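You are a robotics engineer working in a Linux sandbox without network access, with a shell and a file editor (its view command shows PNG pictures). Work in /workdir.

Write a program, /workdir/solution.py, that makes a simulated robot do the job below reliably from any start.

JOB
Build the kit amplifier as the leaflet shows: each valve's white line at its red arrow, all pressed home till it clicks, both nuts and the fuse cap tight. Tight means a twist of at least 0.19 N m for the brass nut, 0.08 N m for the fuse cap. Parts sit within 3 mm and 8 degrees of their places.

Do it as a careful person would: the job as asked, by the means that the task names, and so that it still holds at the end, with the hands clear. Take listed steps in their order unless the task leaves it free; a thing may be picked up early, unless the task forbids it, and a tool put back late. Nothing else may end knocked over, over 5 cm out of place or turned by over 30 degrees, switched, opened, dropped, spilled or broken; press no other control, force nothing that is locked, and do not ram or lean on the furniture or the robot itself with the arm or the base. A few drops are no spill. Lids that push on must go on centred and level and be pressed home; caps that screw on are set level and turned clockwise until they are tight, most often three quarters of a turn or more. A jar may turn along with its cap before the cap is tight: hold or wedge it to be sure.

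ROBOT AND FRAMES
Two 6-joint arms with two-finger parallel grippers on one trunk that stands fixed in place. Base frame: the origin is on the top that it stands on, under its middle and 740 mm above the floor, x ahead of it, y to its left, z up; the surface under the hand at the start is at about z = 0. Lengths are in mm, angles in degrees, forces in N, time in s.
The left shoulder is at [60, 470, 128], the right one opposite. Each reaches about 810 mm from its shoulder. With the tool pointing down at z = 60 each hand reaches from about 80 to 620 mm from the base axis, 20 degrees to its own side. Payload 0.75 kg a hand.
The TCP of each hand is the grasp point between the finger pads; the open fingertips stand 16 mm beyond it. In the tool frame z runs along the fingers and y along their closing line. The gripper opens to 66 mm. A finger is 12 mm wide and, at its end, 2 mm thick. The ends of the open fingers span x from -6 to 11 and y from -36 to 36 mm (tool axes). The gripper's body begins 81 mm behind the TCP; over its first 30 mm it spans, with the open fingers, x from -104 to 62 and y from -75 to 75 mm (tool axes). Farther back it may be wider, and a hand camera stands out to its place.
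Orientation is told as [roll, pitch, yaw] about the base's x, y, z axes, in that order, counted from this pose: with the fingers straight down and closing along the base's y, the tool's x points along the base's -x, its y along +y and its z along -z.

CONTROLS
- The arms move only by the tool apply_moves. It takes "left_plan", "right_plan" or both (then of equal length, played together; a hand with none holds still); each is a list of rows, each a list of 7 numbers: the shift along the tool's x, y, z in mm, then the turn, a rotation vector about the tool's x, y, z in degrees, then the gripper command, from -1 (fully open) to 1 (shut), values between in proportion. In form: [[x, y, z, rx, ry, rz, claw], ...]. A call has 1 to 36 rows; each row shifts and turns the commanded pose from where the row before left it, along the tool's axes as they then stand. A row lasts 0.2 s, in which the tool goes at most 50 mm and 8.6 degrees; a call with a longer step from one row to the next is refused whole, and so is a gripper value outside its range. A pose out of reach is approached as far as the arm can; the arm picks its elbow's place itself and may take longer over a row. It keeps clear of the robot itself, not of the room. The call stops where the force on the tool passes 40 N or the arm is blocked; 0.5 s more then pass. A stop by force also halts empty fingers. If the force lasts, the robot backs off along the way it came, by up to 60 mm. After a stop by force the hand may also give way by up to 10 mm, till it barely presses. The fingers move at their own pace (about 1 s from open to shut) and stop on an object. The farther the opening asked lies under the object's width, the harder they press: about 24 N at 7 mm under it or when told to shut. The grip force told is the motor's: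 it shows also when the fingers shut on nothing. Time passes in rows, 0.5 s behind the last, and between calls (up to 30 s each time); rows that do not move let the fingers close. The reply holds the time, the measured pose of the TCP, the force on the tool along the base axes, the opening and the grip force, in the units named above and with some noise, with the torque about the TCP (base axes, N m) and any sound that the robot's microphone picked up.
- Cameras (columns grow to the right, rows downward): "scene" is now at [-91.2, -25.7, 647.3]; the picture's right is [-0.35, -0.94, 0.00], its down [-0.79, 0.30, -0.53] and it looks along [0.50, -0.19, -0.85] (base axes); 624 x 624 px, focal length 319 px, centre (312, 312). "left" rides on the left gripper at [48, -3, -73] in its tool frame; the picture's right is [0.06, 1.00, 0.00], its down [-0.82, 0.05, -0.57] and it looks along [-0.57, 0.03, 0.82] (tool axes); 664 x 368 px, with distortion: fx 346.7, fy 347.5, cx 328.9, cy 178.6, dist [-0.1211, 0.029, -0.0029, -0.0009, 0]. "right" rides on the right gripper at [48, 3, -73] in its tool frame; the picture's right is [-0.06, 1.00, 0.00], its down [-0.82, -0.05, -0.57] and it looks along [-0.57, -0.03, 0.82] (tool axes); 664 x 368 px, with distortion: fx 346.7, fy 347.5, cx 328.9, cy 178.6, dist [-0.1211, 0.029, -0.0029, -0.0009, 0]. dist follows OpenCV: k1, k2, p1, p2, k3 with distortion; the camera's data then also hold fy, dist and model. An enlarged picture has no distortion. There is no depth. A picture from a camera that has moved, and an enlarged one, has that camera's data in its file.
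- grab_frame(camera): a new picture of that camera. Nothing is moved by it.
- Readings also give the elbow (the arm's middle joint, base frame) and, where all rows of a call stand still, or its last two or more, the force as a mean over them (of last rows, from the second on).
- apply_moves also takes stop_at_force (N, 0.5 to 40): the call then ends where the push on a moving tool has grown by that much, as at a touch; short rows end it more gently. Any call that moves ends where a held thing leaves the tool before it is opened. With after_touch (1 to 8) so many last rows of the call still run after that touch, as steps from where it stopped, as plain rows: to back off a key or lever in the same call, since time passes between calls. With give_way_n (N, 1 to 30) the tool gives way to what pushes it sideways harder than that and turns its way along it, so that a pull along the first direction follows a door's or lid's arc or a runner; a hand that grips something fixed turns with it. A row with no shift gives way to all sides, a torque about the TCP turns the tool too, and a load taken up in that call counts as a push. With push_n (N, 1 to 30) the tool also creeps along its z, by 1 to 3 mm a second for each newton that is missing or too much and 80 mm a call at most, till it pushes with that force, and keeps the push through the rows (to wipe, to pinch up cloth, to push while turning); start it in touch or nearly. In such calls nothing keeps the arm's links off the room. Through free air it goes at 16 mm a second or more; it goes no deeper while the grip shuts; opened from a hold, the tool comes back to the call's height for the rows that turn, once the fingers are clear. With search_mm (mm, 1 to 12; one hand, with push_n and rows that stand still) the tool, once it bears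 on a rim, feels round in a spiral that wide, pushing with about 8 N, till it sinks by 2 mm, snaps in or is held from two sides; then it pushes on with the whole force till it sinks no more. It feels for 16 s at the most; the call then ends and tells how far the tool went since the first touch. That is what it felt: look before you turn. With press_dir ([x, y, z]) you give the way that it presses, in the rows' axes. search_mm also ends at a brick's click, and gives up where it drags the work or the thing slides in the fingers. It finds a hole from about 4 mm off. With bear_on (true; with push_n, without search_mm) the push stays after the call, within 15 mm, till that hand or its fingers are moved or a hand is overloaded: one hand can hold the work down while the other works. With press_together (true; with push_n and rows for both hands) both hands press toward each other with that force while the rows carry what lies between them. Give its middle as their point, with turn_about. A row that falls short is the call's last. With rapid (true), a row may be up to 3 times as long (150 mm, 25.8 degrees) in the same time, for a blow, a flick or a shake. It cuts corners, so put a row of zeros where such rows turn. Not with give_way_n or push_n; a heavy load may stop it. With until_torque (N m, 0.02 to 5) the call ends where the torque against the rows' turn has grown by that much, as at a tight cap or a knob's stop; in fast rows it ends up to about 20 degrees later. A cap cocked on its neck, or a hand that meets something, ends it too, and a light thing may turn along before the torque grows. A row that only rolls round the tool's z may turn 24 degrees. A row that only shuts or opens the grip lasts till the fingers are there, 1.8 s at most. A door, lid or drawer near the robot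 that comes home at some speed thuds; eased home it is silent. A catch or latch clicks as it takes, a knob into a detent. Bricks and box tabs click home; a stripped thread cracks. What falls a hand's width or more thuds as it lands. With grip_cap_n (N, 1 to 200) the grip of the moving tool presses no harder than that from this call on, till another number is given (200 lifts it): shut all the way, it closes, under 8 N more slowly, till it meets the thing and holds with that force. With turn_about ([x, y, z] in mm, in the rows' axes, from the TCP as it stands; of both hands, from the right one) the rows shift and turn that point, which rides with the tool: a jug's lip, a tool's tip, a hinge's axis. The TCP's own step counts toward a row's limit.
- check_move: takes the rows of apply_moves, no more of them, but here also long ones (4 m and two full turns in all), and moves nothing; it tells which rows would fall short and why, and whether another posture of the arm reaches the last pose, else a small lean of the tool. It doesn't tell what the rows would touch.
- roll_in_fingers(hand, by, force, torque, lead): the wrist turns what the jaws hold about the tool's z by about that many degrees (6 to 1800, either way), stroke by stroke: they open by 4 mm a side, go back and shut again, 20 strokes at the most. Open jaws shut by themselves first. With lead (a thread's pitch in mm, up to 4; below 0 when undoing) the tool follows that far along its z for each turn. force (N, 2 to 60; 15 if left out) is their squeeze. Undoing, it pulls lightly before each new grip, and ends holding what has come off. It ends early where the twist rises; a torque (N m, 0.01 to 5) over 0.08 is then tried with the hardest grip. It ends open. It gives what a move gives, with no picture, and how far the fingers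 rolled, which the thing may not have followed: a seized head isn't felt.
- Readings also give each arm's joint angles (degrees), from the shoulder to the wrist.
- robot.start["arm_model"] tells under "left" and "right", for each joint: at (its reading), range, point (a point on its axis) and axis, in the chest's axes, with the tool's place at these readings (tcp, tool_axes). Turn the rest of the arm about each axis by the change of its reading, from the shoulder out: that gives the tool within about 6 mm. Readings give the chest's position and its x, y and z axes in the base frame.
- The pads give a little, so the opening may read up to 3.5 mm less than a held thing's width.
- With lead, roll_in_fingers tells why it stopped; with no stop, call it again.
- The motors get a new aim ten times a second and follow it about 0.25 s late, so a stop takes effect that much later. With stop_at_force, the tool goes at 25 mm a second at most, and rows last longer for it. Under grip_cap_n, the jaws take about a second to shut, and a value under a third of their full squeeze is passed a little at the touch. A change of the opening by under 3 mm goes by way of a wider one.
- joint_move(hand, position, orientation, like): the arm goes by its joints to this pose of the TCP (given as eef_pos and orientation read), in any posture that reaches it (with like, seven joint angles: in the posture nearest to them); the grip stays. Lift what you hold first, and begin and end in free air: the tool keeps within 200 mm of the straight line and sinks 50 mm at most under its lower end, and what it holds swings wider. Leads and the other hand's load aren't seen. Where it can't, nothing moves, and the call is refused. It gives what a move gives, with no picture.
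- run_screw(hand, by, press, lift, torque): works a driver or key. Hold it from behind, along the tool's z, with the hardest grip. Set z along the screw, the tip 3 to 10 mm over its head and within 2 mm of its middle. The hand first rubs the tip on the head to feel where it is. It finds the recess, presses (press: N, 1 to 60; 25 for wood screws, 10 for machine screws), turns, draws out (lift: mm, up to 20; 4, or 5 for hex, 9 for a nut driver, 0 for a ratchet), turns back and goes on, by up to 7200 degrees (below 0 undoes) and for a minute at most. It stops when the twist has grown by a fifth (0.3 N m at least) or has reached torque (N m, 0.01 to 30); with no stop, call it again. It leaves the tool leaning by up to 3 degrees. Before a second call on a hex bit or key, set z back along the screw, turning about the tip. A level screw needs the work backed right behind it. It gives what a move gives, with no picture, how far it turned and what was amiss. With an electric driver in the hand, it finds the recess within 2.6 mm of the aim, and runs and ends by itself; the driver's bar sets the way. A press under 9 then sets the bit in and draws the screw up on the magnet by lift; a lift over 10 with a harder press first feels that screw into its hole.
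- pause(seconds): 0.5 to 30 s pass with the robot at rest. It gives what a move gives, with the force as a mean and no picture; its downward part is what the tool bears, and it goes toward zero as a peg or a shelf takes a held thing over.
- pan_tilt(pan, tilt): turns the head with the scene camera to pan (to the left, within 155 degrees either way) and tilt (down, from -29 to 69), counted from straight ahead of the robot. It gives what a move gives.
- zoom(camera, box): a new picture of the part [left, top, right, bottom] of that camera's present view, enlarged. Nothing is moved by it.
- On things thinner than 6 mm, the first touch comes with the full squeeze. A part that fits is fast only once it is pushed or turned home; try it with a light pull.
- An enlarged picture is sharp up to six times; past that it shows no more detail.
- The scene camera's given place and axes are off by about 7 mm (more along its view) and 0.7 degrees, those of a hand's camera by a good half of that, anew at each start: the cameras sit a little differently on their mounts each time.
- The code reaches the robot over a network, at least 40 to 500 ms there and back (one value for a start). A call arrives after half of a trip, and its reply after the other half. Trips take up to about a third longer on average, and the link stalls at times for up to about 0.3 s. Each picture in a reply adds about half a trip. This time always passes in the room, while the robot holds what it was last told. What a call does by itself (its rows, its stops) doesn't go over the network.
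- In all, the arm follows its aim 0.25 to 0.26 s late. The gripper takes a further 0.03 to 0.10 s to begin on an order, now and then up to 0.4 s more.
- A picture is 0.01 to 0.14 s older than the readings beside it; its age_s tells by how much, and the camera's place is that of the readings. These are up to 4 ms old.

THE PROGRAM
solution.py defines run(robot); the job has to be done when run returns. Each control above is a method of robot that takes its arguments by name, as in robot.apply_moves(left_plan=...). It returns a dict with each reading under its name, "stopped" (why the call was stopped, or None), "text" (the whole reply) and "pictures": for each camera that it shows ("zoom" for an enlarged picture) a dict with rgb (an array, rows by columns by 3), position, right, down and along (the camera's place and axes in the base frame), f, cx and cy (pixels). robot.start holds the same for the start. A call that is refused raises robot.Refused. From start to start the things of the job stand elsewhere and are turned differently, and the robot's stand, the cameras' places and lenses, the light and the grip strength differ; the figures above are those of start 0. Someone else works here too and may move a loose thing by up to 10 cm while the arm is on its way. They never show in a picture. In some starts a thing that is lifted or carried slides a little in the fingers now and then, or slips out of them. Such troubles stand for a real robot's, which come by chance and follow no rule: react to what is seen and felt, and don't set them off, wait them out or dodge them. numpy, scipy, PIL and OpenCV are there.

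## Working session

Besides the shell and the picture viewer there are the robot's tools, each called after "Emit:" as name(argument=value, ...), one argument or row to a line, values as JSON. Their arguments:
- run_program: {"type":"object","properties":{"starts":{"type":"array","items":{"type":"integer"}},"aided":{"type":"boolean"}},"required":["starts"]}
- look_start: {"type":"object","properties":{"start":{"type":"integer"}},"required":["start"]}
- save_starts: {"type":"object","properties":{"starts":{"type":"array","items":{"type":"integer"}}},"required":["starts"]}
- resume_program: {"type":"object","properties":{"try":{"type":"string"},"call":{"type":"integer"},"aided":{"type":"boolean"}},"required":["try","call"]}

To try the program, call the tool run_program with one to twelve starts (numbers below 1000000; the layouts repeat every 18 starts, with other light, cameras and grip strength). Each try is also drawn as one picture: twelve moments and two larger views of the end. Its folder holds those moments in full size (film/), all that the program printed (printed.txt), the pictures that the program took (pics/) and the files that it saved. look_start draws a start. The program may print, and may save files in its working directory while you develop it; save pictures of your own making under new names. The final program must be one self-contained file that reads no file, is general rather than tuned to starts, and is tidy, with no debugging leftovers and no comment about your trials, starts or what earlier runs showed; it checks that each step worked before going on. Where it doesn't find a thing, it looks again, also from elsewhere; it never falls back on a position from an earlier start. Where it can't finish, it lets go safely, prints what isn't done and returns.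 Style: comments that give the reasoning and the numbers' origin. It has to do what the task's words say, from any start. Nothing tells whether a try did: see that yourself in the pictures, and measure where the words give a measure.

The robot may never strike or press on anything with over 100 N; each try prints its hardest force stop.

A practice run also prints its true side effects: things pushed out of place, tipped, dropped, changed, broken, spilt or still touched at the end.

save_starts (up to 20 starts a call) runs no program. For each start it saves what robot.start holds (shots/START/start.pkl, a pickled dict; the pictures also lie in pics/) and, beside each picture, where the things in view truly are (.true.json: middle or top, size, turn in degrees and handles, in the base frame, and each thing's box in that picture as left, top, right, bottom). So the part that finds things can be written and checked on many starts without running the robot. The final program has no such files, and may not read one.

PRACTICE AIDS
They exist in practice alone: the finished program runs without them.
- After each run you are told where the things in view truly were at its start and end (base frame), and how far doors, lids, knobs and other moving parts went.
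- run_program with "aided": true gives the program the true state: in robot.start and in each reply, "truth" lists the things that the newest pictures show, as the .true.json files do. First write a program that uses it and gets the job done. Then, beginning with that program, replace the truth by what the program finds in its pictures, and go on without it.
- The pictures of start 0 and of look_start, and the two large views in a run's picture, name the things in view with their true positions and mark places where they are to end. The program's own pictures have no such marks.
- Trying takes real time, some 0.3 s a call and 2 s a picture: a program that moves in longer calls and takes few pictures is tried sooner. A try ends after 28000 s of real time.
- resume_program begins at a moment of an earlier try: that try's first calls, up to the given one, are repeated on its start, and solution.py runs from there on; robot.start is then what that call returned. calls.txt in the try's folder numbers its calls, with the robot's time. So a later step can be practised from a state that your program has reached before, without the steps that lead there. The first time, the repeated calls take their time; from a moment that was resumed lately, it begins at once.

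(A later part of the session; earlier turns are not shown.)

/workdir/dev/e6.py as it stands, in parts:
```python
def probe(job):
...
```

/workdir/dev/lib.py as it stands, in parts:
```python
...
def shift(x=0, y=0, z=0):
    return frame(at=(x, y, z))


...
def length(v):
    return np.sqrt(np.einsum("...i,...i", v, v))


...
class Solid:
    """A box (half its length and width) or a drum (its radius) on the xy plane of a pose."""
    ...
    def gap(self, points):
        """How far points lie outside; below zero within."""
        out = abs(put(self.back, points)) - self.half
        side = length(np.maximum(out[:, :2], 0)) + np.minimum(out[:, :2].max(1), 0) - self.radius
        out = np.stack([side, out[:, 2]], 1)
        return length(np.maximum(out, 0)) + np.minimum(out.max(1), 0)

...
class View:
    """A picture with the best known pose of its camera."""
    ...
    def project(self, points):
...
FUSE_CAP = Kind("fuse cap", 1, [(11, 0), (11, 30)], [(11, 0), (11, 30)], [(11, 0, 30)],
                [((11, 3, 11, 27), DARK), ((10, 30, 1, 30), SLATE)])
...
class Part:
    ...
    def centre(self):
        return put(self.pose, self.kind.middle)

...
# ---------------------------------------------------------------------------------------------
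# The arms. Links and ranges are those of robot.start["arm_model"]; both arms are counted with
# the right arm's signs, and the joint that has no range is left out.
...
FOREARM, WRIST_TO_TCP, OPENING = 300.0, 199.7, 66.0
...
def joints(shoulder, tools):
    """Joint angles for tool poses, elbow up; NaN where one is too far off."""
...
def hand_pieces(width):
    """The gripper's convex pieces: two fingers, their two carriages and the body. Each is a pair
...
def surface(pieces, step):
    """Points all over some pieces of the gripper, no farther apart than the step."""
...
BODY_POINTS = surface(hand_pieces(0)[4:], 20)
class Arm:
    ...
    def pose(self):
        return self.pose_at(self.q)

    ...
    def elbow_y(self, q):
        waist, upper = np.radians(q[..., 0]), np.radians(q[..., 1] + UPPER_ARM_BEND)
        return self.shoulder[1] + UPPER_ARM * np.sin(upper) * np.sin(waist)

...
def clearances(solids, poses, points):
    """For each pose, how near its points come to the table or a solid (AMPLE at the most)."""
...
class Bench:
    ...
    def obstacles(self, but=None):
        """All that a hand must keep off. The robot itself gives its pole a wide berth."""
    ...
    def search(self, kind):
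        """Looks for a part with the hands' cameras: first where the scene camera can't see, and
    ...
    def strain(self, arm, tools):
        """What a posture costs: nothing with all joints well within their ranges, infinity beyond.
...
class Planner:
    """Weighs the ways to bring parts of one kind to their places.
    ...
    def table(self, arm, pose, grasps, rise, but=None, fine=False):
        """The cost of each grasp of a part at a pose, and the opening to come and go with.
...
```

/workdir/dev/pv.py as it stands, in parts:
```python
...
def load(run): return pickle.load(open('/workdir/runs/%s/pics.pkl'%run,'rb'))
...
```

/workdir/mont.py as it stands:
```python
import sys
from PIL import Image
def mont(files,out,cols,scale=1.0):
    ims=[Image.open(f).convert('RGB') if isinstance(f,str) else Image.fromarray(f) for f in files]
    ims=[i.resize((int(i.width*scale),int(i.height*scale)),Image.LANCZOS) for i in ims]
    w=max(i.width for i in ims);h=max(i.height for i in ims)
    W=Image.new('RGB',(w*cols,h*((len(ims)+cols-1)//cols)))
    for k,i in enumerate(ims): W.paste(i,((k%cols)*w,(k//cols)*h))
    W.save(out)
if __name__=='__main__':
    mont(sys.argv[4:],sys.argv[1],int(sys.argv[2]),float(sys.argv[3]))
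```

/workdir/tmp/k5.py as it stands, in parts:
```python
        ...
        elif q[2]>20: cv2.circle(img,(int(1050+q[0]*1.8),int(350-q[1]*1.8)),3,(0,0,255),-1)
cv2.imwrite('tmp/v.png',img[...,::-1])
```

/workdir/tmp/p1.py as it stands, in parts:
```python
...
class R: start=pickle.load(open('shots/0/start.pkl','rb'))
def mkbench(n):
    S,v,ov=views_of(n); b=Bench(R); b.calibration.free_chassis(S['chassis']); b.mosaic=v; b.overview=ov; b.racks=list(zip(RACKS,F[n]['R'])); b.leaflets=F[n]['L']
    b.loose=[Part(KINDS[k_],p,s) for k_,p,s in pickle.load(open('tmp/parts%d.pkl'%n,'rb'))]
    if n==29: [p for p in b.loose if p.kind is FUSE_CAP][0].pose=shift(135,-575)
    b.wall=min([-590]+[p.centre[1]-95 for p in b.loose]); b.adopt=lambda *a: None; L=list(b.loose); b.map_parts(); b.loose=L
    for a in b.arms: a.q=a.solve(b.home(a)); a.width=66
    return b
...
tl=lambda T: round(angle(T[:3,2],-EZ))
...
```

```bash
cd /workdir && cat > tmp/r2.py <<'E'
import sys; sys.path[:0]=['dev','tmp']
from p1 import *
np.set_printoptions(precision=0,suppress=True,linewidth=220)
Planner.spare_base=staticmethod(lambda *a: None)
b=mkbench(29); a=b.arms[1]; part=[p for p in b.loose if p.kind is FUSE_CAP][0]; b.loose=[part]
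print(b.wall,[(s.half if hasattr(s,'half') else '',p[:2,3]) for s,p in b.racks])
pl=Planner(b,FUSE_CAP); c,o=pl.table(a,part.pose,pl.grasps,25,part)
tools=part.pose@pl.grasps
guard = Solid(shift(68,-470), 83, 108)
fingers = np.vstack([*map(corners, hand_pieces(OPENING)[:2])])
placed = fingers @ np.swapaxes(tools[..., :3, :3], -1, -2) + tools[..., None, :3, 3]
gaps = guard.gap(placed.reshape(-1, 3)).reshape(placed.shape[:-1]).min(-1)
st=b.strain(a,tools)
for r in range(9,16):
    print((0,12,-12,25,-25,45,-45,60,-60)[r-9],' '.join('%d:%d/%s'%(10*k,gaps[r,k],'%.0f'%c[r,k] if np.isfinite(st[r,k]) else 'J') for k in range(36) if gaps[r,k]>-3))
q=joints(a.shoulder,tools)
for r in (12,13): 
  for k in range(36):
    if gaps[r,k]>3: print(r,k*10,q[r,k],a.elbow_y(q[r,k]).round(),clearances(b.obstacles(part),tools[r,k][None],BODY_POINTS))
print(R.start['arm_model']['right']['range'])
E
python3 tmp/r2.py
```

```text
-670.0 [(90, array([ 397., -404.])), (90, array([ 312., -403.])), (57, array([307., 137.]))]
0 100:-2/1 110:-2/2 120:-2/J 130:-2/J 140:-2/2 150:-2/1 280:-2/inf 290:-2/inf 300:-2/inf 310:-2/inf 320:-2/inf 330:-2/3
12 280:0/inf 290:3/inf 300:3/inf 310:3/inf 320:3/inf 330:-2/inf
-12 100:0/3 110:2/J 120:6/J 130:3/J 140:2/J 150:-1/2
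25 280:0/inf 290:5/inf 300:11/inf 310:8/inf 320:2/inf
-25 100:0/J 110:6/J 120:12/J 130:9/J 140:3/J 150:-2/J
45 280:0/inf 290:5/inf 300:11/inf 310:8/inf 320:2/inf
-45 100:0/J 110:6/J 120:12/J 130:9/J 140:3/J 150:-2/J
12 290 [-61.  -9. 146.   4.  68.   7.] -479.0 [-50.]
12 300 [-57.  -9. 146.   1.  68.   2.] -480.0 [-49.]
12 310 [-53.  -9. 146.  -1.  68.  -2.] -479.0 [-50.]
13 110 [ -61.   -9.  146.    4.   68. -173.] -479.0 [-46.]
13 120 [ -57.   -9.  146.    1.   68. -178.] -480.0 [-42.]
13 130 [-53.  -9. 146.  -1.  68. 178.] -479.0 [-33.]
13 140 [-49.  -9. 146.  -4.  68. 174.] -478.0 [-21.]
[[-175.0, 175.0], [-104.0, 70.0], [0.0, 0.0], [2.0, 178.0], [-175.0, 175.0], [-105.0, 126.0], [-175.0, 175.0]]
```

Emit:
look_start(
  start=11,
)

```text
t: 0.0
left_eef_pos: [395.2, 469.3, 227.6]
left_orientation: [0.1, 1.1, 0.1]
left_wrist_force: [0.0, -0.3, -0.4]
left_moment: [0.02, 0.0, 0.01]
left_width: 66.0
left_gripper_force: 0.1
left_joint angles: [0.2, -3.9, 0.0, 94.7, -0.1, 90.3, 0.2]
left_elbow: [100.2, 468.1, 432.9]
right_eef_pos: [421.1, -357.9, 232.8]
right_orientation: [-0.5, 1.0, 0.1]
right_wrist_force: [0.0, 0.8, 0.2]
right_moment: [-0.01, 0.0, 0.0]
right_width: 66.0
right_gripper_force: 0.0
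right_joint angles: [17.3, 4.3, 0.0, 83.8, -0.1, 93.0, 17.2]
right_elbow: [139.2, -444.1, 421.1]
chest position: [-0.1, -0.1, 128.0]
chest axes: [[1.0, 0.0, 0.0], [0.0, 1.0, 0.0], [0.0, 0.0, 1.0]]
head pan, tilt: [-15.2, 61.5]
pictures: runs/021_start11/pics/000_scene.png, runs/021_start11/pics/000_right.png, runs/021_start11/pics/000_left.png
```

View /workdir/runs/021_start11/pics/000_scene.png

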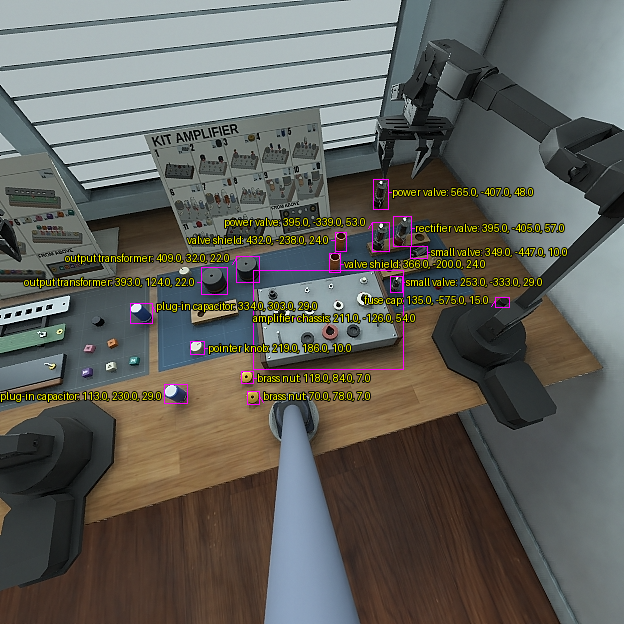

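```bash
cd /workdir && ls runs/020_start47/film runs/020_start47 | head -30; python3 dev/pv.py 020_start47 1066 >/dev/null; python3 - <<'E'
import pickle
P=pickle.load(open('/workdir/runs/020_start47/pics.pkl','rb'))
print([(p['n'],p['tag']) for p in P if 1064<p['n']<1100])
E
```

```text
runs/020_start47:
calls.pkl
calls.txt
film
film.png
log.txt
pics
pics.pkl
printed.txt
solution.py

runs/020_start47/film:
00_0s.png
01_51s.png
02_165s.png
03_262s.png
04_406s.png
05_626s.png
06_970s.png
07_1201s.png
08_1475s.png
09_1815s.png
10_1992s.png
11_2039s.png
[(1066, 'look_from_above'), (1098, 'find_chassis'), (1099, 'find_chassis')]
```

```bash
cd /workdir && cat > tmp/r3.py <<'E'
import sys; sys.path[:0]=['dev','tmp']
from p1 import *
np.set_printoptions(precision=0,suppress=True,linewidth=220)
Planner.spare_base=staticmethod(lambda *a: None)
guard = Solid(shift(68,-470), 83, 108)
fingers = np.vstack([*map(corners, hand_pieces(OPENING)[:2])])
for n in range(18,36):
    b=mkbench(n); a=b.arms[1]
    rackend=min(p[1,3]-90 for s,p in b.racks[:2])
    out='%d wall %.0f rackend-230 %.0f'%(n%18,b.wall,rackend-230)
    for part in b.loose:
        d=(part.centre-a.shoulder)[:2]
        if length(d)<150:
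            pl=Planner(b,part.kind); G=pl.grasps if part.upright else pl.all_grasps; c,o=pl.table(a,part.pose,G,25,part); tools=part.pose@G
            placed = fingers @ np.swapaxes(tools[..., :3, :3], -1, -2) + tools[..., None, :3, 3]
            gaps = guard.gap(placed.reshape(-1, 3)).reshape(placed.shape[:-1]).min(-1)
            g=np.where(c<12,gaps,-99); k=np.unravel_index(g.argmax(),g.shape)
            out+=' | %s %s r%.0f gap %.0f c%.0f lean %d'%(part.kind.name,part.centre[:2],length(d),g[k],min(c[k],99),tl(tools[k]))
    print(out,flush=True)
import json
j=json.load(open('runs/021_start11/pics/000_scene.json'))
for px in ((600,370),(520,262),(470,192)):
    d=np.array(j['along'])+(px[0]-j['cx'])/j['f']*np.array(j['right'])+(px[1]-j['cy'])/j['f']*np.array(j['down']); p=np.array(j['position']); print(p-d*p[2]/d[2])
E
python3 tmp/r3.py
```

```text
0 wall -719 rackend-230 -827
1 wall -663 rackend-230 -725
2 wall -606 rackend-230 -628
3 wall -590 rackend-230 -625
4 wall -590 rackend-230 -623
5 wall -595 rackend-230 -631 | valve shield [ 198. -500.] r142 gap 20 c1 lean 25
6 wall -599 rackend-230 -678 | valve shield [ 150. -372.] r133 gap 16 c0 lean 25
7 wall -590 rackend-230 -624
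8 wall -590 rackend-230 -627 | fuse cap [ 159. -366.] r143 gap 25 c0 lean 25
9 wall -601 rackend-230 -678 | fuse cap [ 191. -426.] r138 gap 19 c1 lean 25
10 wall -661 rackend-230 -673 | valve shield [  92. -361.] r114 gap -1 c0 lean 12 | fuse cap [ 182. -388.] r146 gap 25 c0 lean 25
11 wall -670 rackend-230 -724 | fuse cap [ 135. -575.] r129 gap 1 c3 lean 12
12 wall -605 rackend-230 -728 | fuse cap [ 182. -447.] r124 gap 4 c1 lean 25
13 wall -590 rackend-230 -622
14 wall -616 rackend-230 -672 | fuse cap [ 179. -413.] r132 gap 11 c1 lean 25
15 wall -590 rackend-230 -629
16 wall -591 rackend-230 -623 | valve shield [ 207. -496.] r149 gap 28 c1 lean 25
17 wall -590 rackend-230 -626
[ -77. -710.    0.]
[ 245. -719.    0.]
[ 544. -733.    0.]
```

```bash
cd /workdir && ls -t dev | head -8; ls runs/019_start13 runs/019_start4; grep -l check_move dev/*.py; cat $(ls -t dev/e*.py | head -1) | head -60; cat runs/019_start4/printed.txt | head -30 | cut -c1-200
```

```text
lib.py
cj.py
lg.py
hooks.py
only.py
e6.py
e5.py
pv.py
runs/019_start13:
calls.pkl
calls.txt
film
film.png
log.txt
pics
pics.pkl
printed.txt
probe.pkl
solution.py

runs/019_start4:
calls.pkl
calls.txt
film
film.png
log.txt
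pics
pics.pkl
printed.txt
probe.pkl
solution.py
dev/e4.py
dev/e5.py
dev/e6.py
dev/lg.py
dev/lib.py
def probe(job):
    b=job.bench; rb=b.robot; a=b.arms[1]; a.sync(); out=[]
    rng=np.random.default_rng(START)
    while len(out)<260:
        az=rng.uniform(-50,90); r=rng.uniform(95,165); z=rng.uniform(10,60); pitch=rng.uniform(-5,62); side=rng.normal(0,18); yaw=rng.choice([rng.uniform(-165,165),rng.uniform(-45,45)])
        T0=shift(*a.shoulder[:2])@turn(2,az)@shift(r,0,z)@turn(1,pitch)@turn(0,side)@turn(2,yaw)@TOOL_DOWN
        if a.solve(T0) is None: continue
        d=unit(put(turn(2,az),EX)*rng.uniform(0.2,1)+EZ*rng.uniform(0,1))
        T1=shift(*(99*d))@T0
        if a.solve(T1) is None: continue
        st=untwist(inverse(a.command)@T1); dd=T1[:3,:3].T@(-3*d); w=rng.choice([25,43])
        cl=1-2*w/66
        try: t=rb.check_move(right_plan=[[*map(float,st),float(cl)]]+[[*map(float,dd),0,0,0,float(cl)]]*33)['text']
        except Exception as e: t=str(e)
        out.append((T1,d,w,t))
    pickle.dump(out,open('probe.pkl','wb'))
Job.build=probe
Not done: transformer
Not done: brass nut
Not done: capacitor
Not done: rectifier valve
Not done: small valve
Not done: valve shield
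Not done: power valve
Not done: fuse
Not done: fuse cap
Not done: lamp lens
Not done: pointer knob
real 188 cpu 1 sim 36 calls 264
```

```bash
cd /workdir && cat > tmp/g1.py <<'E'
import sys,re; sys.path[:0]=['dev','tmp']
from lib import *
import pickle
from scipy.optimize import least_squares
np.set_printoptions(precision=1,suppress=True,linewidth=220)
D=pickle.load(open('runs/019_start4/probe.pkl','rb'))+pickle.load(open('runs/019_start13/probe.pkl','rb'))
B=[];free=[]
for T,d,w,t in D:
    m=re.search(r"\(row (\d+): the arm would meet the robot's body",t)
    if m and int(m[1])>1: B.append(shift(*(-3*d*(int(m[1])-1.5)))@T)
    elif 'short' not in t: free.append(shift(*(-99*d))@T)
B=np.array(B); free=np.array(free); B[:,:3,3]-=(60,-470,0); free[:,:3,3]-=(60,-470,0); print(len(B),len(free))
pickle.dump((B,free),open('tmp/guard.pkl','wb'))
def gaps(T,hand,body):
    h=np.vstack([hand,hand*(1,-1,1,1)]); b=np.vstack([body,body*(1,-1,1,1)])
    p=h[:,:3]@T[:,:3,:3].transpose(0,2,1)+T[:,None,:3,3]
    return (np.linalg.norm(p[:,:,None]-b[:,:3],axis=-1)-h[:,None,3]-b[:,3]).reshape(len(T),-1)
best=None; rng=np.random.default_rng(int(sys.argv[1]))
for it in range(14):
    hand=np.array([(0,35,10,5),(0,38,-20,15),(0,45,-50,25),(-80,0,-110,35)])+rng.normal(0,4,(4,4))
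    K=rng.integers(2,6); body=np.c_[rng.uniform(-10,60,K),rng.uniform(0,60,K),rng.uniform(0,90,K),rng.uniform(40,70,K)]
    f=lambda x:np.r_[gaps(B,x[:16].reshape(4,4),x[16:].reshape(-1,4)).min(1),np.minimum(gaps(free,x[:16].reshape(4,4),x[16:].reshape(-1,4)).min(1),0),0.02*(x[:16]-hand.ravel())]
    r=least_squares(f,np.r_[hand.ravel(),body.ravel()],loss='soft_l1',max_nfev=60)
    if best is None or r.cost<best.cost: best=r
print(best.cost,np.percentile(abs(best.fun[:len(B)]),[50,90,98])); print(best.x.reshape(-1,4))
E
timeout 300 python3 tmp/g1.py 0
```

```text
317 188
452.80139790150866 [ 1.2  4.1 11.6]
[[   3.6   32.6   11.    13.8]
 [  12.9   47.3  -36.2   19.2]
 [ -16.1   48.6  -38.9   19.2]
 [ -83.9   -0.9 -121.1   23.6]
 [  38.7   24.8   58.1   64.9]
 [ -19.2   23.5   60.8   80.2]
 [  40.    20.4   45.1   55.1]
 [  38.    24.6   48.5   65.3]
 [  10.6    4.4   11.    57.5]]
```

```bash
cd /workdir && cat > tmp/g2.py <<'E'
import sys,re; sys.path[:0]=['dev','tmp']
from lib import *
import pickle
B,free=pickle.load(open('tmp/guard.pkl','rb'))
# space carving: all finger points of all boundary poses are free; show the innermost ones by height band
pts=surface(hand_pieces(66)[:2],3)
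P=np.concatenate([B,free]); P=(pts@P[:,:3,:3].transpose(0,2,1)+P[:,None,:3,3]).reshape(-1,3); P[:,1]=abs(P[:,1])
ims=[]
for z in (5,20,35,50,65,80,95,110):
    im=np.zeros((280,320,3),np.uint8); q=P[abs(P[:,2]-z)<4]
    for x,y in q[:,:2]: cv2.circle(im,(int(2*x+40),int(279-2*y)),1,(255,255,255),-1)
    for r in (80,100,120): cv2.circle(im,(40,279),2*r,(0,0,255),1)
    cv2.putText(im,str(z),(45,260),0,.6,(0,255,0),1); ims.append(im)
cv2.imwrite('tmp/v.png',np.vstack([np.hstack(ims[:4]),np.hstack(ims[4:])]))
E
python3 tmp/g2.py
```

```text
(no output)
```

View /workdir/tmp/v.png

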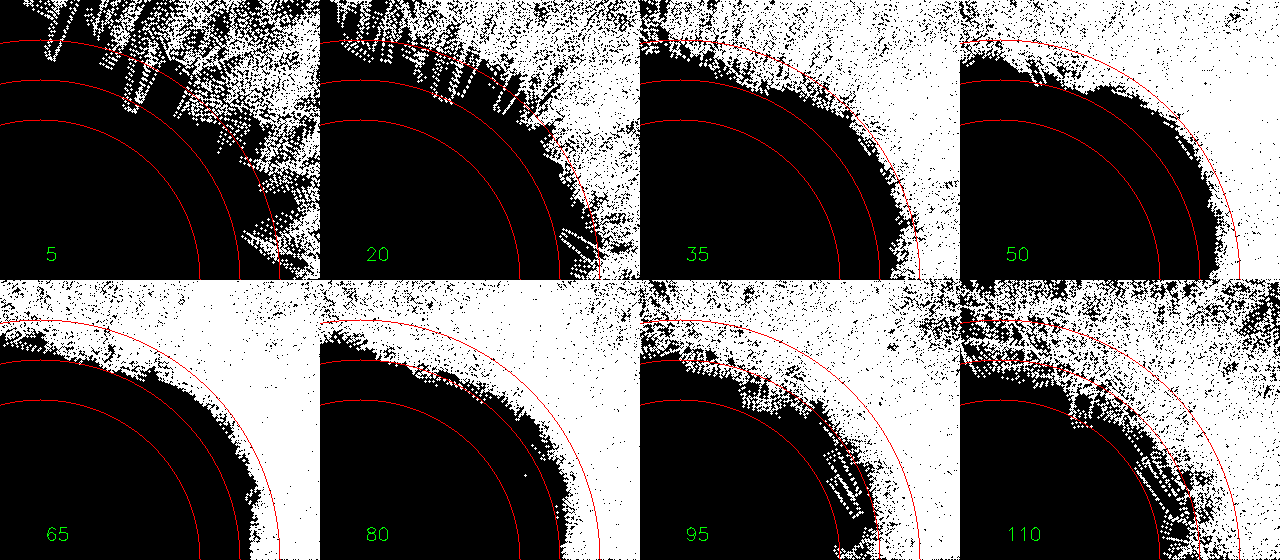

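```bash
cd /workdir && cat > tmp/g3.py <<'E'
import sys,re; sys.path[:0]=['dev','tmp']
from lib import *
import pickle
from scipy.optimize import least_squares
np.set_printoptions(precision=1,suppress=True,linewidth=220)
B,free=pickle.load(open('tmp/guard.pkl','rb'))
def gaps(T,hand,body):
    h=np.vstack([hand,hand*(1,-1,1,1)]); x0,x1,y,z=body; b=np.array([(x0,y,z),(x0,-y,z),(x1,y,z),(x1,-y,z)])
    p=h[:,:3]@T[:,:3,:3].transpose(0,2,1)+T[:,None,:3,3]
    return (np.linalg.norm(p[:,:,None]-b,axis=-1)-h[:,None,3]).reshape(len(T),-1)
rng=np.random.default_rng(0)
for H0 in ([(0,35,8,80),(0,42,-20,90),(-80,0,-110,100)],[(0,35,8,80),(10,45,-35,85),(-10,45,-35,85),(-80,0,-110,100)],[(5,35,8,80),(-5,35,8,80),(8,40,-14,82),(-8,40,-14,82),(12,45,-40,85),(-12,45,-40,85),(-80,0,-110,100),(0,60,-90,90)]):
  best=None; n=4*len(H0)
  for it in range(10):
    hand=np.array(H0)+rng.normal(0,3,(len(H0),4)); body=np.array([38,-19,24,48.])+rng.normal(0,4,4)
    f=lambda x:np.r_[gaps(B,x[:n].reshape(-1,4),x[n:]).min(1),np.minimum(gaps(free,x[:n].reshape(-1,4),x[n:]).min(1),0),0.02*(x[:n]-hand.ravel())]
    r=least_squares(f,np.r_[hand.ravel(),body],loss='soft_l1',max_nfev=50)
    if best is None or r.cost<best.cost: best=r
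  print(round(best.cost),np.percentile(best.fun[:len(B)],[2,10,50,90,98])); print(best.x.reshape(-1,4))
E
timeout 500 python3 tmp/g3.py
```

```text
720 [-10.   -4.6   0.1   4.3  10.5]
[[   4.4   33.    12.1   88.3]
 [   1.1   42.2  -43.7  109.4]
 [ -75.8   -1.  -117.    92. ]
 [  28.7  -17.8   19.2   53.8]]
686 [-9.5 -3.9  0.1  4.2 10.2]
[[   4.4   33.    12.1   88.8]
 [  11.8   46.1  -34.5   96.9]
 [ -17.3   52.2  -38.2   92.6]
 [ -76.8    0.9 -113.5   94. ]
 [  28.2  -21.1   18.7   53.8]]
630 [-8.7 -4.1  0.1  4.  10.4]
[[   8.3   33.7   15.9   83.7]
 [  -1.5   36.    15.7   82.5]
 [   9.7   44.4  -17.3   91.7]
 [ -15.2   60.4  -23.5   79.1]
 [  27.9   51.4  -58.6   93.2]
 [ -26.1   56.   -42.6   86. ]
 [ -81.2   -0.9 -120.1   96.7]
 [   1.6   63.4  -88.5   94. ]
 [  28.4  -26.2   18.8   54.2]]
```

```bash
cd /workdir && ls shots | tr '\n' ' '; cat > tmp/w1.py <<'E'
import sys; sys.path[:0]=['dev','tmp']
from data import *
ims=[]
for n in range(18):
    S=pickle.load(open('shots/%d/start.pkl'%n,'rb')); v=View(S['pictures']['scene'],'scene'); v.pose=v.stated
    x,y=np.meshgrid(np.arange(620,-80,-3.),np.arange(-500,-920,-3.),indexing='ij')
    px=v.project(np.stack([x,y,0*x],-1).reshape(-1,3)).reshape(*x.shape,2).astype(np.float32)
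    im=cv2.remap(v.rgb,px[...,0],px[...,1],cv2.INTER_LINEAR); cv2.putText(im,str(n),(3,15),0,.5,(255,255,0),1); ims.append(im)
mont(ims,'tmp/v.png',9,1)
E
python3 tmp/w1.py
```

```text
0 1 10 11 12 13 14 15 16 17 2 3 4 5 6 7 8 9 
```

View /workdir/tmp/v.png

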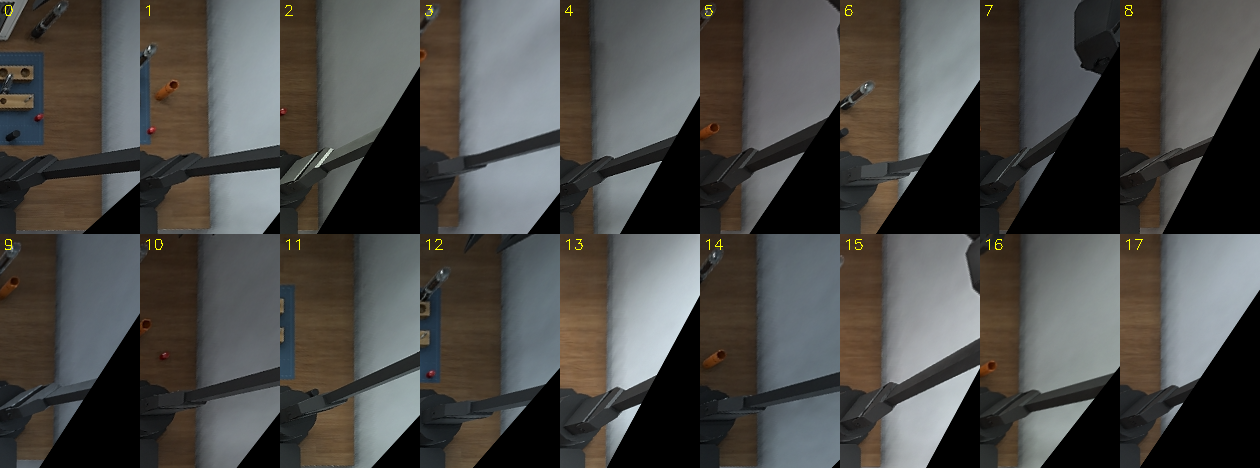

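```bash
cd /workdir && sed -n 1,232p src/20_edges.py | grep -v '^\s*$' | head -230
```

```text
# ---------------------------------------------------------------------------------------------
# Pictures, and fitting the edges of a known shape to them
# ---------------------------------------------------------------------------------------------
def stated_pose(picture):
    u, _, v = np.linalg.svd(np.array([picture["right"], picture["down"], picture["along"]]).T)
    return frame(u @ v, picture["position"])
class View:
    """A picture with the best known pose of its camera."""
    def __init__(self, picture, camera):
        self.camera = camera
        self.rgb = picture["rgb"]
        self.stated = self.pose = stated_pose(picture)
        self.focal = np.array([picture["f"], picture.get("fy", picture["f"])])
        self.centre = np.array([picture["cx"], picture["cy"]])
        self.lens = picture.get("dist")
        self.size = np.array(self.rgb.shape[1::-1])
        # The square root evens out contrast between sunlit and shaded places; the blur takes
        # the grain and the sharpening halos out.
        self.tone = cv2.GaussianBlur(np.sqrt(self.rgb.astype(np.float32) + 8) * 16, (0, 0), 0.8)
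        self.covered = np.zeros(self.rgb.shape[:2], np.uint8)
        dx, dy = (cv2.Sobel(self.tone, -1, *order, scale=1 / 8) for order in ((1, 0), (0, 1)))
        xx, xy, yy = (np.einsum("ijk,ijk->ij", a, b) for a, b in ((dx, dx), (dx, dy), (dy, dy)))
        self.slopes = np.sqrt(xx + yy)
        # The edges' doubled direction as a vector: 1 long on a clear edge, 0 on plain ground.
        # Grain gives a squared slope of about 2; an edge of 6 counts half.
        self.field = np.dstack([xx - yy, 2 * xy]) / (xx + yy + 6)[..., None]
    @property
    def eye(self):
        return self.pose[:3, 3]
    def project(self, points):
        seen = put(inverse(self.pose), points)
        # Points far outside the picture are held back, as the lens formula folds over there.
        xy = np.clip(seen[..., :2] / np.maximum(seen[..., 2:], 1.0), -2, 2)
        if self.lens is not None:
            k1, k2, p1, p2, _ = self.lens
            x, y = xy[..., 0], xy[..., 1]
            r2 = x * x + y * y
            gain = 1 + k1 * r2 + k2 * r2 * r2
            xy = np.stack([x * gain + 2 * p1 * x * y + p2 * (r2 + 2 * x * x),
                           y * gain + p1 * (r2 + 2 * y * y) + 2 * p2 * x * y], -1)
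        return xy * self.focal + self.centre
    def rays(self, pixels):
        xy = (np.asarray(pixels, float) - self.centre) / self.focal
        if self.lens is not None:
            xy = cv2.undistortPoints(xy.reshape(-1, 1, 2), np.eye(3), np.array(self.lens)
                                     ).reshape(xy.shape)
        return unit(np.concatenate([xy, np.ones_like(xy[..., :1])], -1)) @ self.pose[:3, :3].T
    def on_level(self, pixels, z):
        rays = self.rays(pixels)
        return self.eye + rays * (z - self.eye[2]) / np.minimum(rays[..., 2:], -0.05)
    def scale(self, point):
        """Pixels to the millimetre at a point."""
        return self.focal[0] / max((point - self.eye) @ self.pose[:3, 2], 1.0)
    def shows(self, pixels, border=3):
        inside = ((pixels > border) & (pixels < self.size - 1 - border)).all(-1)
        at = np.clip(pixels, 0, self.size - 1).astype(int)
        return inside & (self.covered[at[..., 1], at[..., 0]] == 0)
    def cover(self, points):
        """Marks what a convex thing with these corners hides."""
        ahead = put(inverse(self.pose), points)[:, 2] > 5
        if ahead.sum() > 2:
            hull = cv2.convexHull(self.project(points[ahead]).round().astype(np.int32))
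            cv2.fillConvexPoly(self.covered, hull, 1)
    def without(self, solids):
        """The same view with what these solids fill left out."""
        view = copy.copy(self)
        view.covered = self.covered.copy()
        for solid in solids:
            view.cover(solid.corners())
        return view
    def sample(self, pixels, image=None):
        at = np.atleast_2d(pixels).astype(np.float32)
        at = at if at.ndim == 3 else at[:, None]
        values = cv2.remap(self.tone if image is None else image, at[..., 0], at[..., 1],
                           cv2.INTER_LINEAR, borderMode=cv2.BORDER_REPLICATE)
        return values.reshape(pixels.shape[:-1] + (-1,))
# An outline is an array with a row for each sample of an edge: its place and the edge's way.
def arc(x, y, z, radius, count, start=0, end=360):
    a = np.radians(start + (np.arange(count) + 0.5) / count * (end - start))
    c, s = np.cos(a), np.sin(a)
    return np.stack([x + radius * c, y + radius * s, z + 0 * c, -s, c, 0 * c], 1)
def stroke(a, b, count):
    a, b = np.array(a, float), np.array(b, float)
    share = (np.arange(count)[:, None] + 0.5) / count
    return np.hstack([a + share * (b - a), np.tile(unit(b - a), (count, 1))])
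def moved(pose, outline):
    return np.hstack([put(pose, outline[:, :3]), outline[:, 3:] @ pose[:3, :3].T])
def in_picture(view, outline):
    """Pixels and edge normals of an outline that is given in the base frame."""
    pixels = view.project(outline[:, :3])
    along = unit(view.project(outline[:, :3] + 0.1 * outline[:, 3:]) - pixels)
    return pixels, np.stack([-along[:, 1], along[:, 0]], 1)
def nearest_edges(view, pixels, normals, reach):
    """Offset along each normal to the most likely edge within reach, and that edge's weight."""
    steps = np.arange(-reach - 1, reach + 1.01, 0.5)
    lines = pixels[:, None] + steps[:, None] * normals[:, None]
    side = normals[:, None, ::-1] * (1.2, -1.2)
    profile = (view.sample(lines + side) + view.sample(lines - side)) / 2
    slope = length(profile[:, 2:] - profile[:, :-2])
    steps, middle = steps[2:-2], slope[:, 1:-1]
    peak = (middle >= slope[:, 2:]) & (middle > slope[:, :-2])
    # A strong edge counts no more than a clear one (slope 15), so that nearness decides.
    merit = peak * np.minimum(middle, 15) * np.exp(-0.5 * (steps / (0.6 * reach)) ** 2)
    row, best = np.arange(len(pixels)), merit.argmax(1)
    a, b, c = slope[row, best], slope[row, best + 1], slope[row, best + 2]
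    offset = steps[best] + np.clip(0.25 * (a - c) / np.minimum(a - 2 * b + c, -1e-6), -0.5, 0.5)
    return offset, np.clip((b - 2) / 8, 0, 1) * (merit.max(1) > 0)
class Fit:
    """A shape's pose fitted to the edges in some views.
    outline(view, pose) gives the edges that the view should show, in the shape's own frame.
    spread is how far the pose may lie from the guess: six deviations along the shape's axes,
    or their covariance. reaches are the search widths in pixels, one for each round.
    """
    def __init__(self, views, outline, guess, spread, reaches=(5, 4, 3, 2, 2), start=None):
        spread = np.asarray(spread, float)
        prior = np.diag(spread ** -2) if spread.ndim == 1 else np.linalg.inv(spread)
        self.pose = guess if start is None else start
        for reach in reaches:
            rows = np.vstack([self.measure(v, outline(v, self.pose), reach) for v in views])
            slopes, offsets, weights = rows[:, :6], rows[:, 6], rows[:, 7]
            drift, step = untwist(inverse(guess) @ self.pose), np.zeros(6)
            for _ in range(4):
                miss = offsets - slopes @ step
                robust = weights / (1 + (miss / (0.3 * reach)) ** 2) ** 2
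                # Neighbouring samples share their errors: each counts as good to 1 pixel only.
                self.information = slopes.T @ (robust[:, None] * slopes)
                step = np.linalg.solve(self.information + prior,
                                       slopes.T @ (robust * offsets) - prior @ drift)
            self.pose = self.pose @ twist(step)
        self.covariance = np.linalg.inv(self.information + prior)
        self.count = len(rows)
        self.hits = (weights * (abs(miss) < 0.9)).sum()
        self.support = self.hits / max(self.count, 1)
    def measure(self, view, outline, reach):
        placed = moved(self.pose, outline)
        pixels, normals = in_picture(view, placed)
        keep = view.shows(pixels)
        if not keep.any():
            return np.zeros((0, 8))
        offsets, weights = nearest_edges(view, pixels[keep], normals[keep], reach)
        slopes = np.stack([((view.project(placed[keep, :3] + 0.1 * axis) - pixels[keep])
                            * normals[keep]).sum(1) / 0.1 for axis in self.pose[:3, :3].T], 1)
        turning = np.radians(np.cross(outline[keep, :3], slopes))
        return np.column_stack([slopes, turning, offsets, weights])
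def doubled(normals):
    x, y = normals.T
    return np.stack([x * x - y * y, 2 * x * y], 1).astype(np.float32)
class EdgeMap:
    """A view's edges, shrunk and blurred, for sliding outlines over them.
    An outline scores +1 on clear edges of its own direction and -1 on edges across it, so that
    a tangle of other edges gives no more than plain ground does.
    """
    MARGIN = 120
    def __init__(self, view, shrink, blur=0.6):
        self.view, self.shrink = view, shrink
        field = cv2.GaussianBlur(view.field * (view.covered == 0)[..., None], (0, 0), blur * shrink)
        scaling = np.array([[1 / shrink, 0, self.MARGIN], [0, 1 / shrink, self.MARGIN]])
        field = cv2.warpAffine(field, scaling, (view.size / shrink).astype(int) + 2 * self.MARGIN)
        # Wood grain has a direction all over, which must not pass for an edge.
        field -= cv2.GaussianBlur(field, (0, 0), 4)
        self.field = np.ascontiguousarray(field.transpose(2, 0, 1))
    def busy(self, point, half):
        """Whether there are clear edges of all directions round a point: more than lines give."""
        scale = self.view.scale(point) / self.shrink
        x, y = self.view.project(point) / self.shrink + self.MARGIN
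        x0, x1, y0, y1 = np.maximum([x, x, y, y] + half * scale * np.array([-1, 1, -1, 1]), 0).astype(int)
        slanted = self.field[1, y0:y1, x0:x1]
        return min((slanted > 0.3).sum(), (slanted < -0.3).sum()) > 3 * scale
    def best(self, outline, reach):
        """The best mean score of an outline (base frame) within reach pixels, and its shift."""
        pixels, normals = in_picture(self.view, outline)
        n = min(int(reach / self.shrink) + 1, self.MARGIN // 2)
        side, count = 2 * n + 1, len(pixels)
        windows = np.lib.stride_tricks.sliding_window_view(self.field, (side, side), (1, 2))
        x, y = np.clip(np.round(pixels / self.shrink).astype(int) + self.MARGIN - n,
                       0, np.array(windows.shape[2:0:-1]) - 1).T
        scores = doubled(normals).ravel() @ windows[[0, 1], y[:, None], x[:, None]].reshape(-1, side ** 2)
        row, column = divmod(scores.argmax(), side)
        return scores.max() / max(count, 1), np.array([column - n, row - n]) * self.shrink
def agreement(view, outline):
    """The score of each sample of an outline (base frame) that the view shows, with a play of
    0.6 mm to either side for what the shapes leave out."""
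    pixels, normals = in_picture(view, outline)
    keep = view.shows(pixels)
    if not keep.any():
        return np.zeros(0)
    play = max(0.6 * view.scale(outline[:, :3].mean(0)), 0.7)
    lines = pixels[keep, None] + np.array([-play, 0, play])[:, None] * normals[keep, None]
    scores = (view.sample(lines, view.field) * doubled(normals[keep])[:, None]).sum(2)
    return (scores.max(1) + scores.mean(1)) / 2
```

```bash
cd /workdir && python3 - <<'E'
import re,glob,collections,numpy as np
S=collections.defaultdict(list)
for f in sorted(glob.glob('runs/01[5-9]*/log.txt')+glob.glob('runs/020*/log.txt')):
    for l in open(f):
        m=re.match(r'\s*([\d.]+) #(\d+) +chassis (\w+) sup ([\d.]+) hits (\d+)',l)
        if m: S['scene' if m[3]=='scene' else 'calib' if int(m[2])<32 else 'later'].append((float(m[4]),int(m[5])))
for k,v in S.items(): v=np.array(v); print(k,len(v),np.sort(v[:,0])[:12],np.median(v[:,0]),np.sort(v[:,1])[:12])
E
cat dev/data.py | head -40
```

```text
scene 86 [0.7  0.71 0.72 0.72 0.73 0.73 0.74 0.79 0.8  0.81 0.82 0.82] 0.85 [176. 177. 178. 180. 180. 181. 182. 330. 491. 492. 493. 494.]
calib 150 [0.22 0.31 0.46 0.7  0.7  0.71 0.71 0.71 0.71 0.72 0.72 0.73] 0.84 [102. 161. 222. 240. 245. 247. 250. 258. 262. 264. 268. 271.]
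later 225 [0.28 0.32 0.33 0.33 0.34 0.34 0.35 0.35 0.35 0.37 0.37 0.38] 0.82 [4. 5. 5. 5. 5. 6. 6. 6. 7. 7. 7. 7.]
import os; os.environ['OPENBLAS_NUM_THREADS']='1'
import pickle, sys, glob, time, numpy as np
sys.path[:0]=['/workdir/dev','/workdir']
from lib import *
from mont import mont
np.set_printoptions(precision=1,suppress=True,linewidth=200)
def survey(n):
    f='/workdir/tmp/sv%d.pkl'%n
    if not os.path.exists(f):
        P=pickle.load(open(glob.glob('/workdir/runs/01[034]_start%d/pics.pkl'%n)[0],'rb'))
        T=[p for p in P if p['tag']=='tile']; pic=dict(T[0]['p']); pic['rgb']=np.vstack([np.hstack([t['p']['rgb'] for t in T[4*j:4*j+4]]) for j in range(2)])
        truth={}
        for p in P:
            for t in p['truth']: truth[t['name'],tuple(np.round(np.array(t['centre'])/1000,6))]=t
        U=[]
        for t in truth.values():
            if not any(u['name']==t['name'] and length(np.subtract(u['centre'],t['centre']))<5 for u in U): U.append(t)
        pickle.dump(dict(pic=pic,pose=T[0]['pose'],chassis=T[0]['chassis'],tool=T[0]['tool'],q=T[0]['q'],truth=U,other=[p for p in P if p['tag'] in('lying','lyingzoom','pan','overview')],cal=[p for p in P if p['tag'] is None]),open(f,'wb'))
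    return pickle.load(open(f,'rb'))
def mkview(pic,cam,pose):
    v=View(pic,cam); v.pose=pose; return v
def true_chassis(S):
    c=[t for t in S['truth'] if 'chassis' in t['name']][0]; return shift(*c['centre'][:2])@turn(2,c['yaw'])
KN={'output transformer':TRANSFORMER,'plug-in capacitor':CAPACITOR,**{k.name:k for k in KINDS}}
def draw(v,outline,img=None,col=(0,255,0),k=1,off=(0,0)):
    img=v.rgb.copy() if img is None else img
    px,_=in_picture(v,outline)
    for p in px[v.shows(px,0)]:
        q=((p+.5-off)*k-.5).round().astype(int)
        if 0<=q[0]<img.shape[1] and 0<=q[1]<img.shape[0]: cv2.circle(img,tuple(map(int,q)),1 if k>1 else 0,col,-1)
    return img
def crop(v,outline,size=330,pad=1.25,gain=1.0,dots=True):
    px,_=in_picture(v,outline); c=(px.min(0)+px.max(0))/2; h=(px.max(0)-px.min(0)).max()/2*pad+3; k=size/(2*h); off=c-h
    img=cv2.warpAffine(v.rgb,np.array([[k,0,(.5-off[0])*k-.5],[0,k,(.5-off[1])*k-.5]]),(size,size),flags=cv2.INTER_CUBIC)
    img=(255*(img/255.)**(1/gain)).astype(np.uint8)
    return draw(v,outline,img,k=k,off=off) if dots else img
def cover_fingers(v,p):
    pose,w=p['tool'][v.camera]
    for h in hand_pieces(w)[:2]: v.cover(put(pose,corners(h)))
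def robot_solids():
```

```bash
cd /workdir && cp -r src tmp/src_ctx8 && sed -n 1,135p src/38_finding.py | grep -v '^\s*$'
```

```text
# ---------------------------------------------------------------------------------------------
# Finding things in a picture
# ---------------------------------------------------------------------------------------------
def seen_outline(shape, solids=()):
    """A shape's outline as Fit asks for it, less what the solids hide."""
    def outline(view, pose):
        rows = shape.outline(put(inverse(pose), view.eye))
        shown = unhidden(np.column_stack([put(pose, rows[:, :3]), rows]), view.eye, solids)
        return shown[:, 3:]
    return outline
def table_spots(view, zone, spacing, height=0.0):
    """Points of a grid over a zone (x, x, y, y) whose surroundings the view shows."""
    x, y = np.meshgrid(*[np.arange(low + spacing / 2, high + spacing / 2, spacing)
                         for low, high in (zone[:2], zone[2:])])
    spots = np.stack([x.ravel(), y.ravel(), 0 * x.ravel() + height], 1)
    around = spots[:, None] + arc(0, 0, 0, 0.4 * spacing, 6)[:, :3]
    return spots[view.shows(view.project(around)).any(1)]
def matches(edges, shape, attitudes, zone, spacing, least):
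    """Poses of a shape that score at least so much, the best first.
    An attitude is a pose but for its place on the table. Perspective changes the outline little
    within a cell of the grid, so there it is only slid about.
    """
    view, found = edges.view, []
    cells = table_spots(view, zone, spacing, put(attitudes[0], shape.middle)[2])
    cells = [cell for cell in cells if edges.busy(cell, 0.6 * spacing + shape.middle[2])]
    for attitude in attitudes:
        middle = put(attitude, shape.middle)
        for cell in cells:
            spot = np.array([*cell[:2], middle[2]])
            pose = shift(*(spot - middle)) @ attitude
            outline = shape.outline(put(inverse(pose), view.eye))
            score, offset = edges.best(moved(pose, outline[::len(outline) // 150 + 1]), 0.62 * spacing * view.scale(spot))
            if score > least:
                there = view.on_level(view.project(spot) + offset, middle[2])
                found.append((score, shift(*(there - spot)) @ pose))
    return [pose for _, pose in sorted(found, key=lambda entry: -entry[0])]
def distinct(poses, shape, count, apart, turned=180):
    """The first so many poses, less each that is much like one before it."""
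    kept, middles, axes = [], np.zeros((0, 3)), np.zeros((0, 3))
    for pose in poses:
        middle = put(pose, shape.middle)
        alike = (length(middles - middle) < apart) & (axes @ pose[:3, 2] >= np.cos(np.radians(turned)))
        if len(kept) < count and not alike.any():
            kept.append(pose)
            middles, axes = np.vstack([middles, middle]), np.vstack([axes, pose[:3, 2]])
    return kept
def likeness(views, shape, pose, solids=()):
    """How well the views show a shape at a pose: 0.5 to 0.9 if it is there, else under 0.45.
    That is its edges' mean score, less up to 0.4 for wrong colours. A glimpse counts less.
    """
    scores, misses = [], [0.0]
    for view in views:
        scores.append(agreement(view, moved(pose, seen_outline(shape, solids)(view, pose))))
        for points, colour in shape.painted(put(inverse(pose), view.eye)):
            pixels = view.project(unhidden(put(pose, points), view.eye, solids))
            pixels = pixels[view.shows(pixels)]
            if len(pixels) > 3:
                red, green, blue = np.log(view.sample(pixels, view.rgb) + 6.0).T
                tints = np.stack([red - green, blue - green, (red + green + blue) / 3], 1)
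                off = abs(tints - np.clip(tints, *np.transpose(colour))) @ (1.5, 1.5, 0.4)
                misses.append(np.percentile(off, 40))
                if colour in PLAIN:
                    misses.append(max(np.median(view.sample(pixels, view.slopes)) - 3, 0) / 15)
    scores = np.concatenate(scores)
    whole = len(shape.outline(put(inverse(pose), views[0].eye)))
    return scores.sum() / max(len(scores), 0.4 * whole, 25) - min(sum(misses), 0.4)
def find_furniture(views, shape, yaws, zone, others):
    """The pose of a large thing that stands flat, not where the others do; None if there is none."""
    def best(guesses):
        poses = [Fit(views, seen_outline(shape), guess, (8, 8, 0.01, 0.01, 0.01, 5), (8, 5, 3, 2)).pose
                 for guess in guesses]
        return max(((likeness(views, shape, pose), pose) for pose in poses), key=lambda entry: entry[0])
    edges = EdgeMap(views[0].without(others), max(3 * views[0].scale(300 * EX), 1.5))
    spacing = 100 - 0.5 * shape.middle[2]  # A tall thing's outline changes sooner with its place.
    guesses = matches(edges, shape, [turn(2, yaw) for yaw in yaws], zone, spacing, 0.03)[:20]
    if guesses:
        # Lines that run side by side can hold a fit in the wrong place, so it is shaken once.
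        pose = best(guesses)[1]
        score, pose = best([pose @ shift(x) @ turn(2, yaw) for x in (-6, 0, 6) for yaw in (-3, 0, 3)])
        if score > 0.55:
            return pose
    return None
def rested(kind, pose, eye, supports):
    """One picture tells distance poorly: slides a pose along the line of sight till it lies as
    low as it can without sinking into anything."""
    sight = unit(put(pose, kind.middle) - eye)
    poses = np.array([shift(*(far * sight)) @ pose for far in np.arange(-30, 30, 0.5)])
    sunk = np.maximum(-clearances(supports, poses, kind.points), 0)
    return poses[(poses[:, 2, 3] + 3 * sunk + 100 * (sunk > 4)).argmin()]
def tipped(kind):
    """Attitudes of a part that has fallen: flat, propped on something, or on its head."""
    attitudes = [turn(2, yaw) @ turn(1, tilt) for tilt in ((90, 65) if kind.height > 50 else (90,))
                 for yaw in np.arange(0, 360, 10 if kind.height > 30 else 20)]
    if kind in (TRANSFORMER, NUT, CAPACITOR, FUSE_CAP, KNOB):
        attitudes.append(turn(1, 180))
    return [lifted(pose, -put(pose, kind.points)[:, 2].min()) for pose in attitudes]
class Part:
    """A part, where it is, and whether its line or pointer is known to follow that pose."""
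    def __init__(self, kind, pose, score=0.0):
        self.kind, self.pose, self.score = kind, pose, score
        self.marked = self.laid_out = self.clicked = False
        self.place, self.seat, self.turned = None, None, 0.0
    @property
    def centre(self):
        return put(self.pose, self.kind.middle)
    @property
    def solid(self):
        return self.kind.solid(self.pose)
    @property
```

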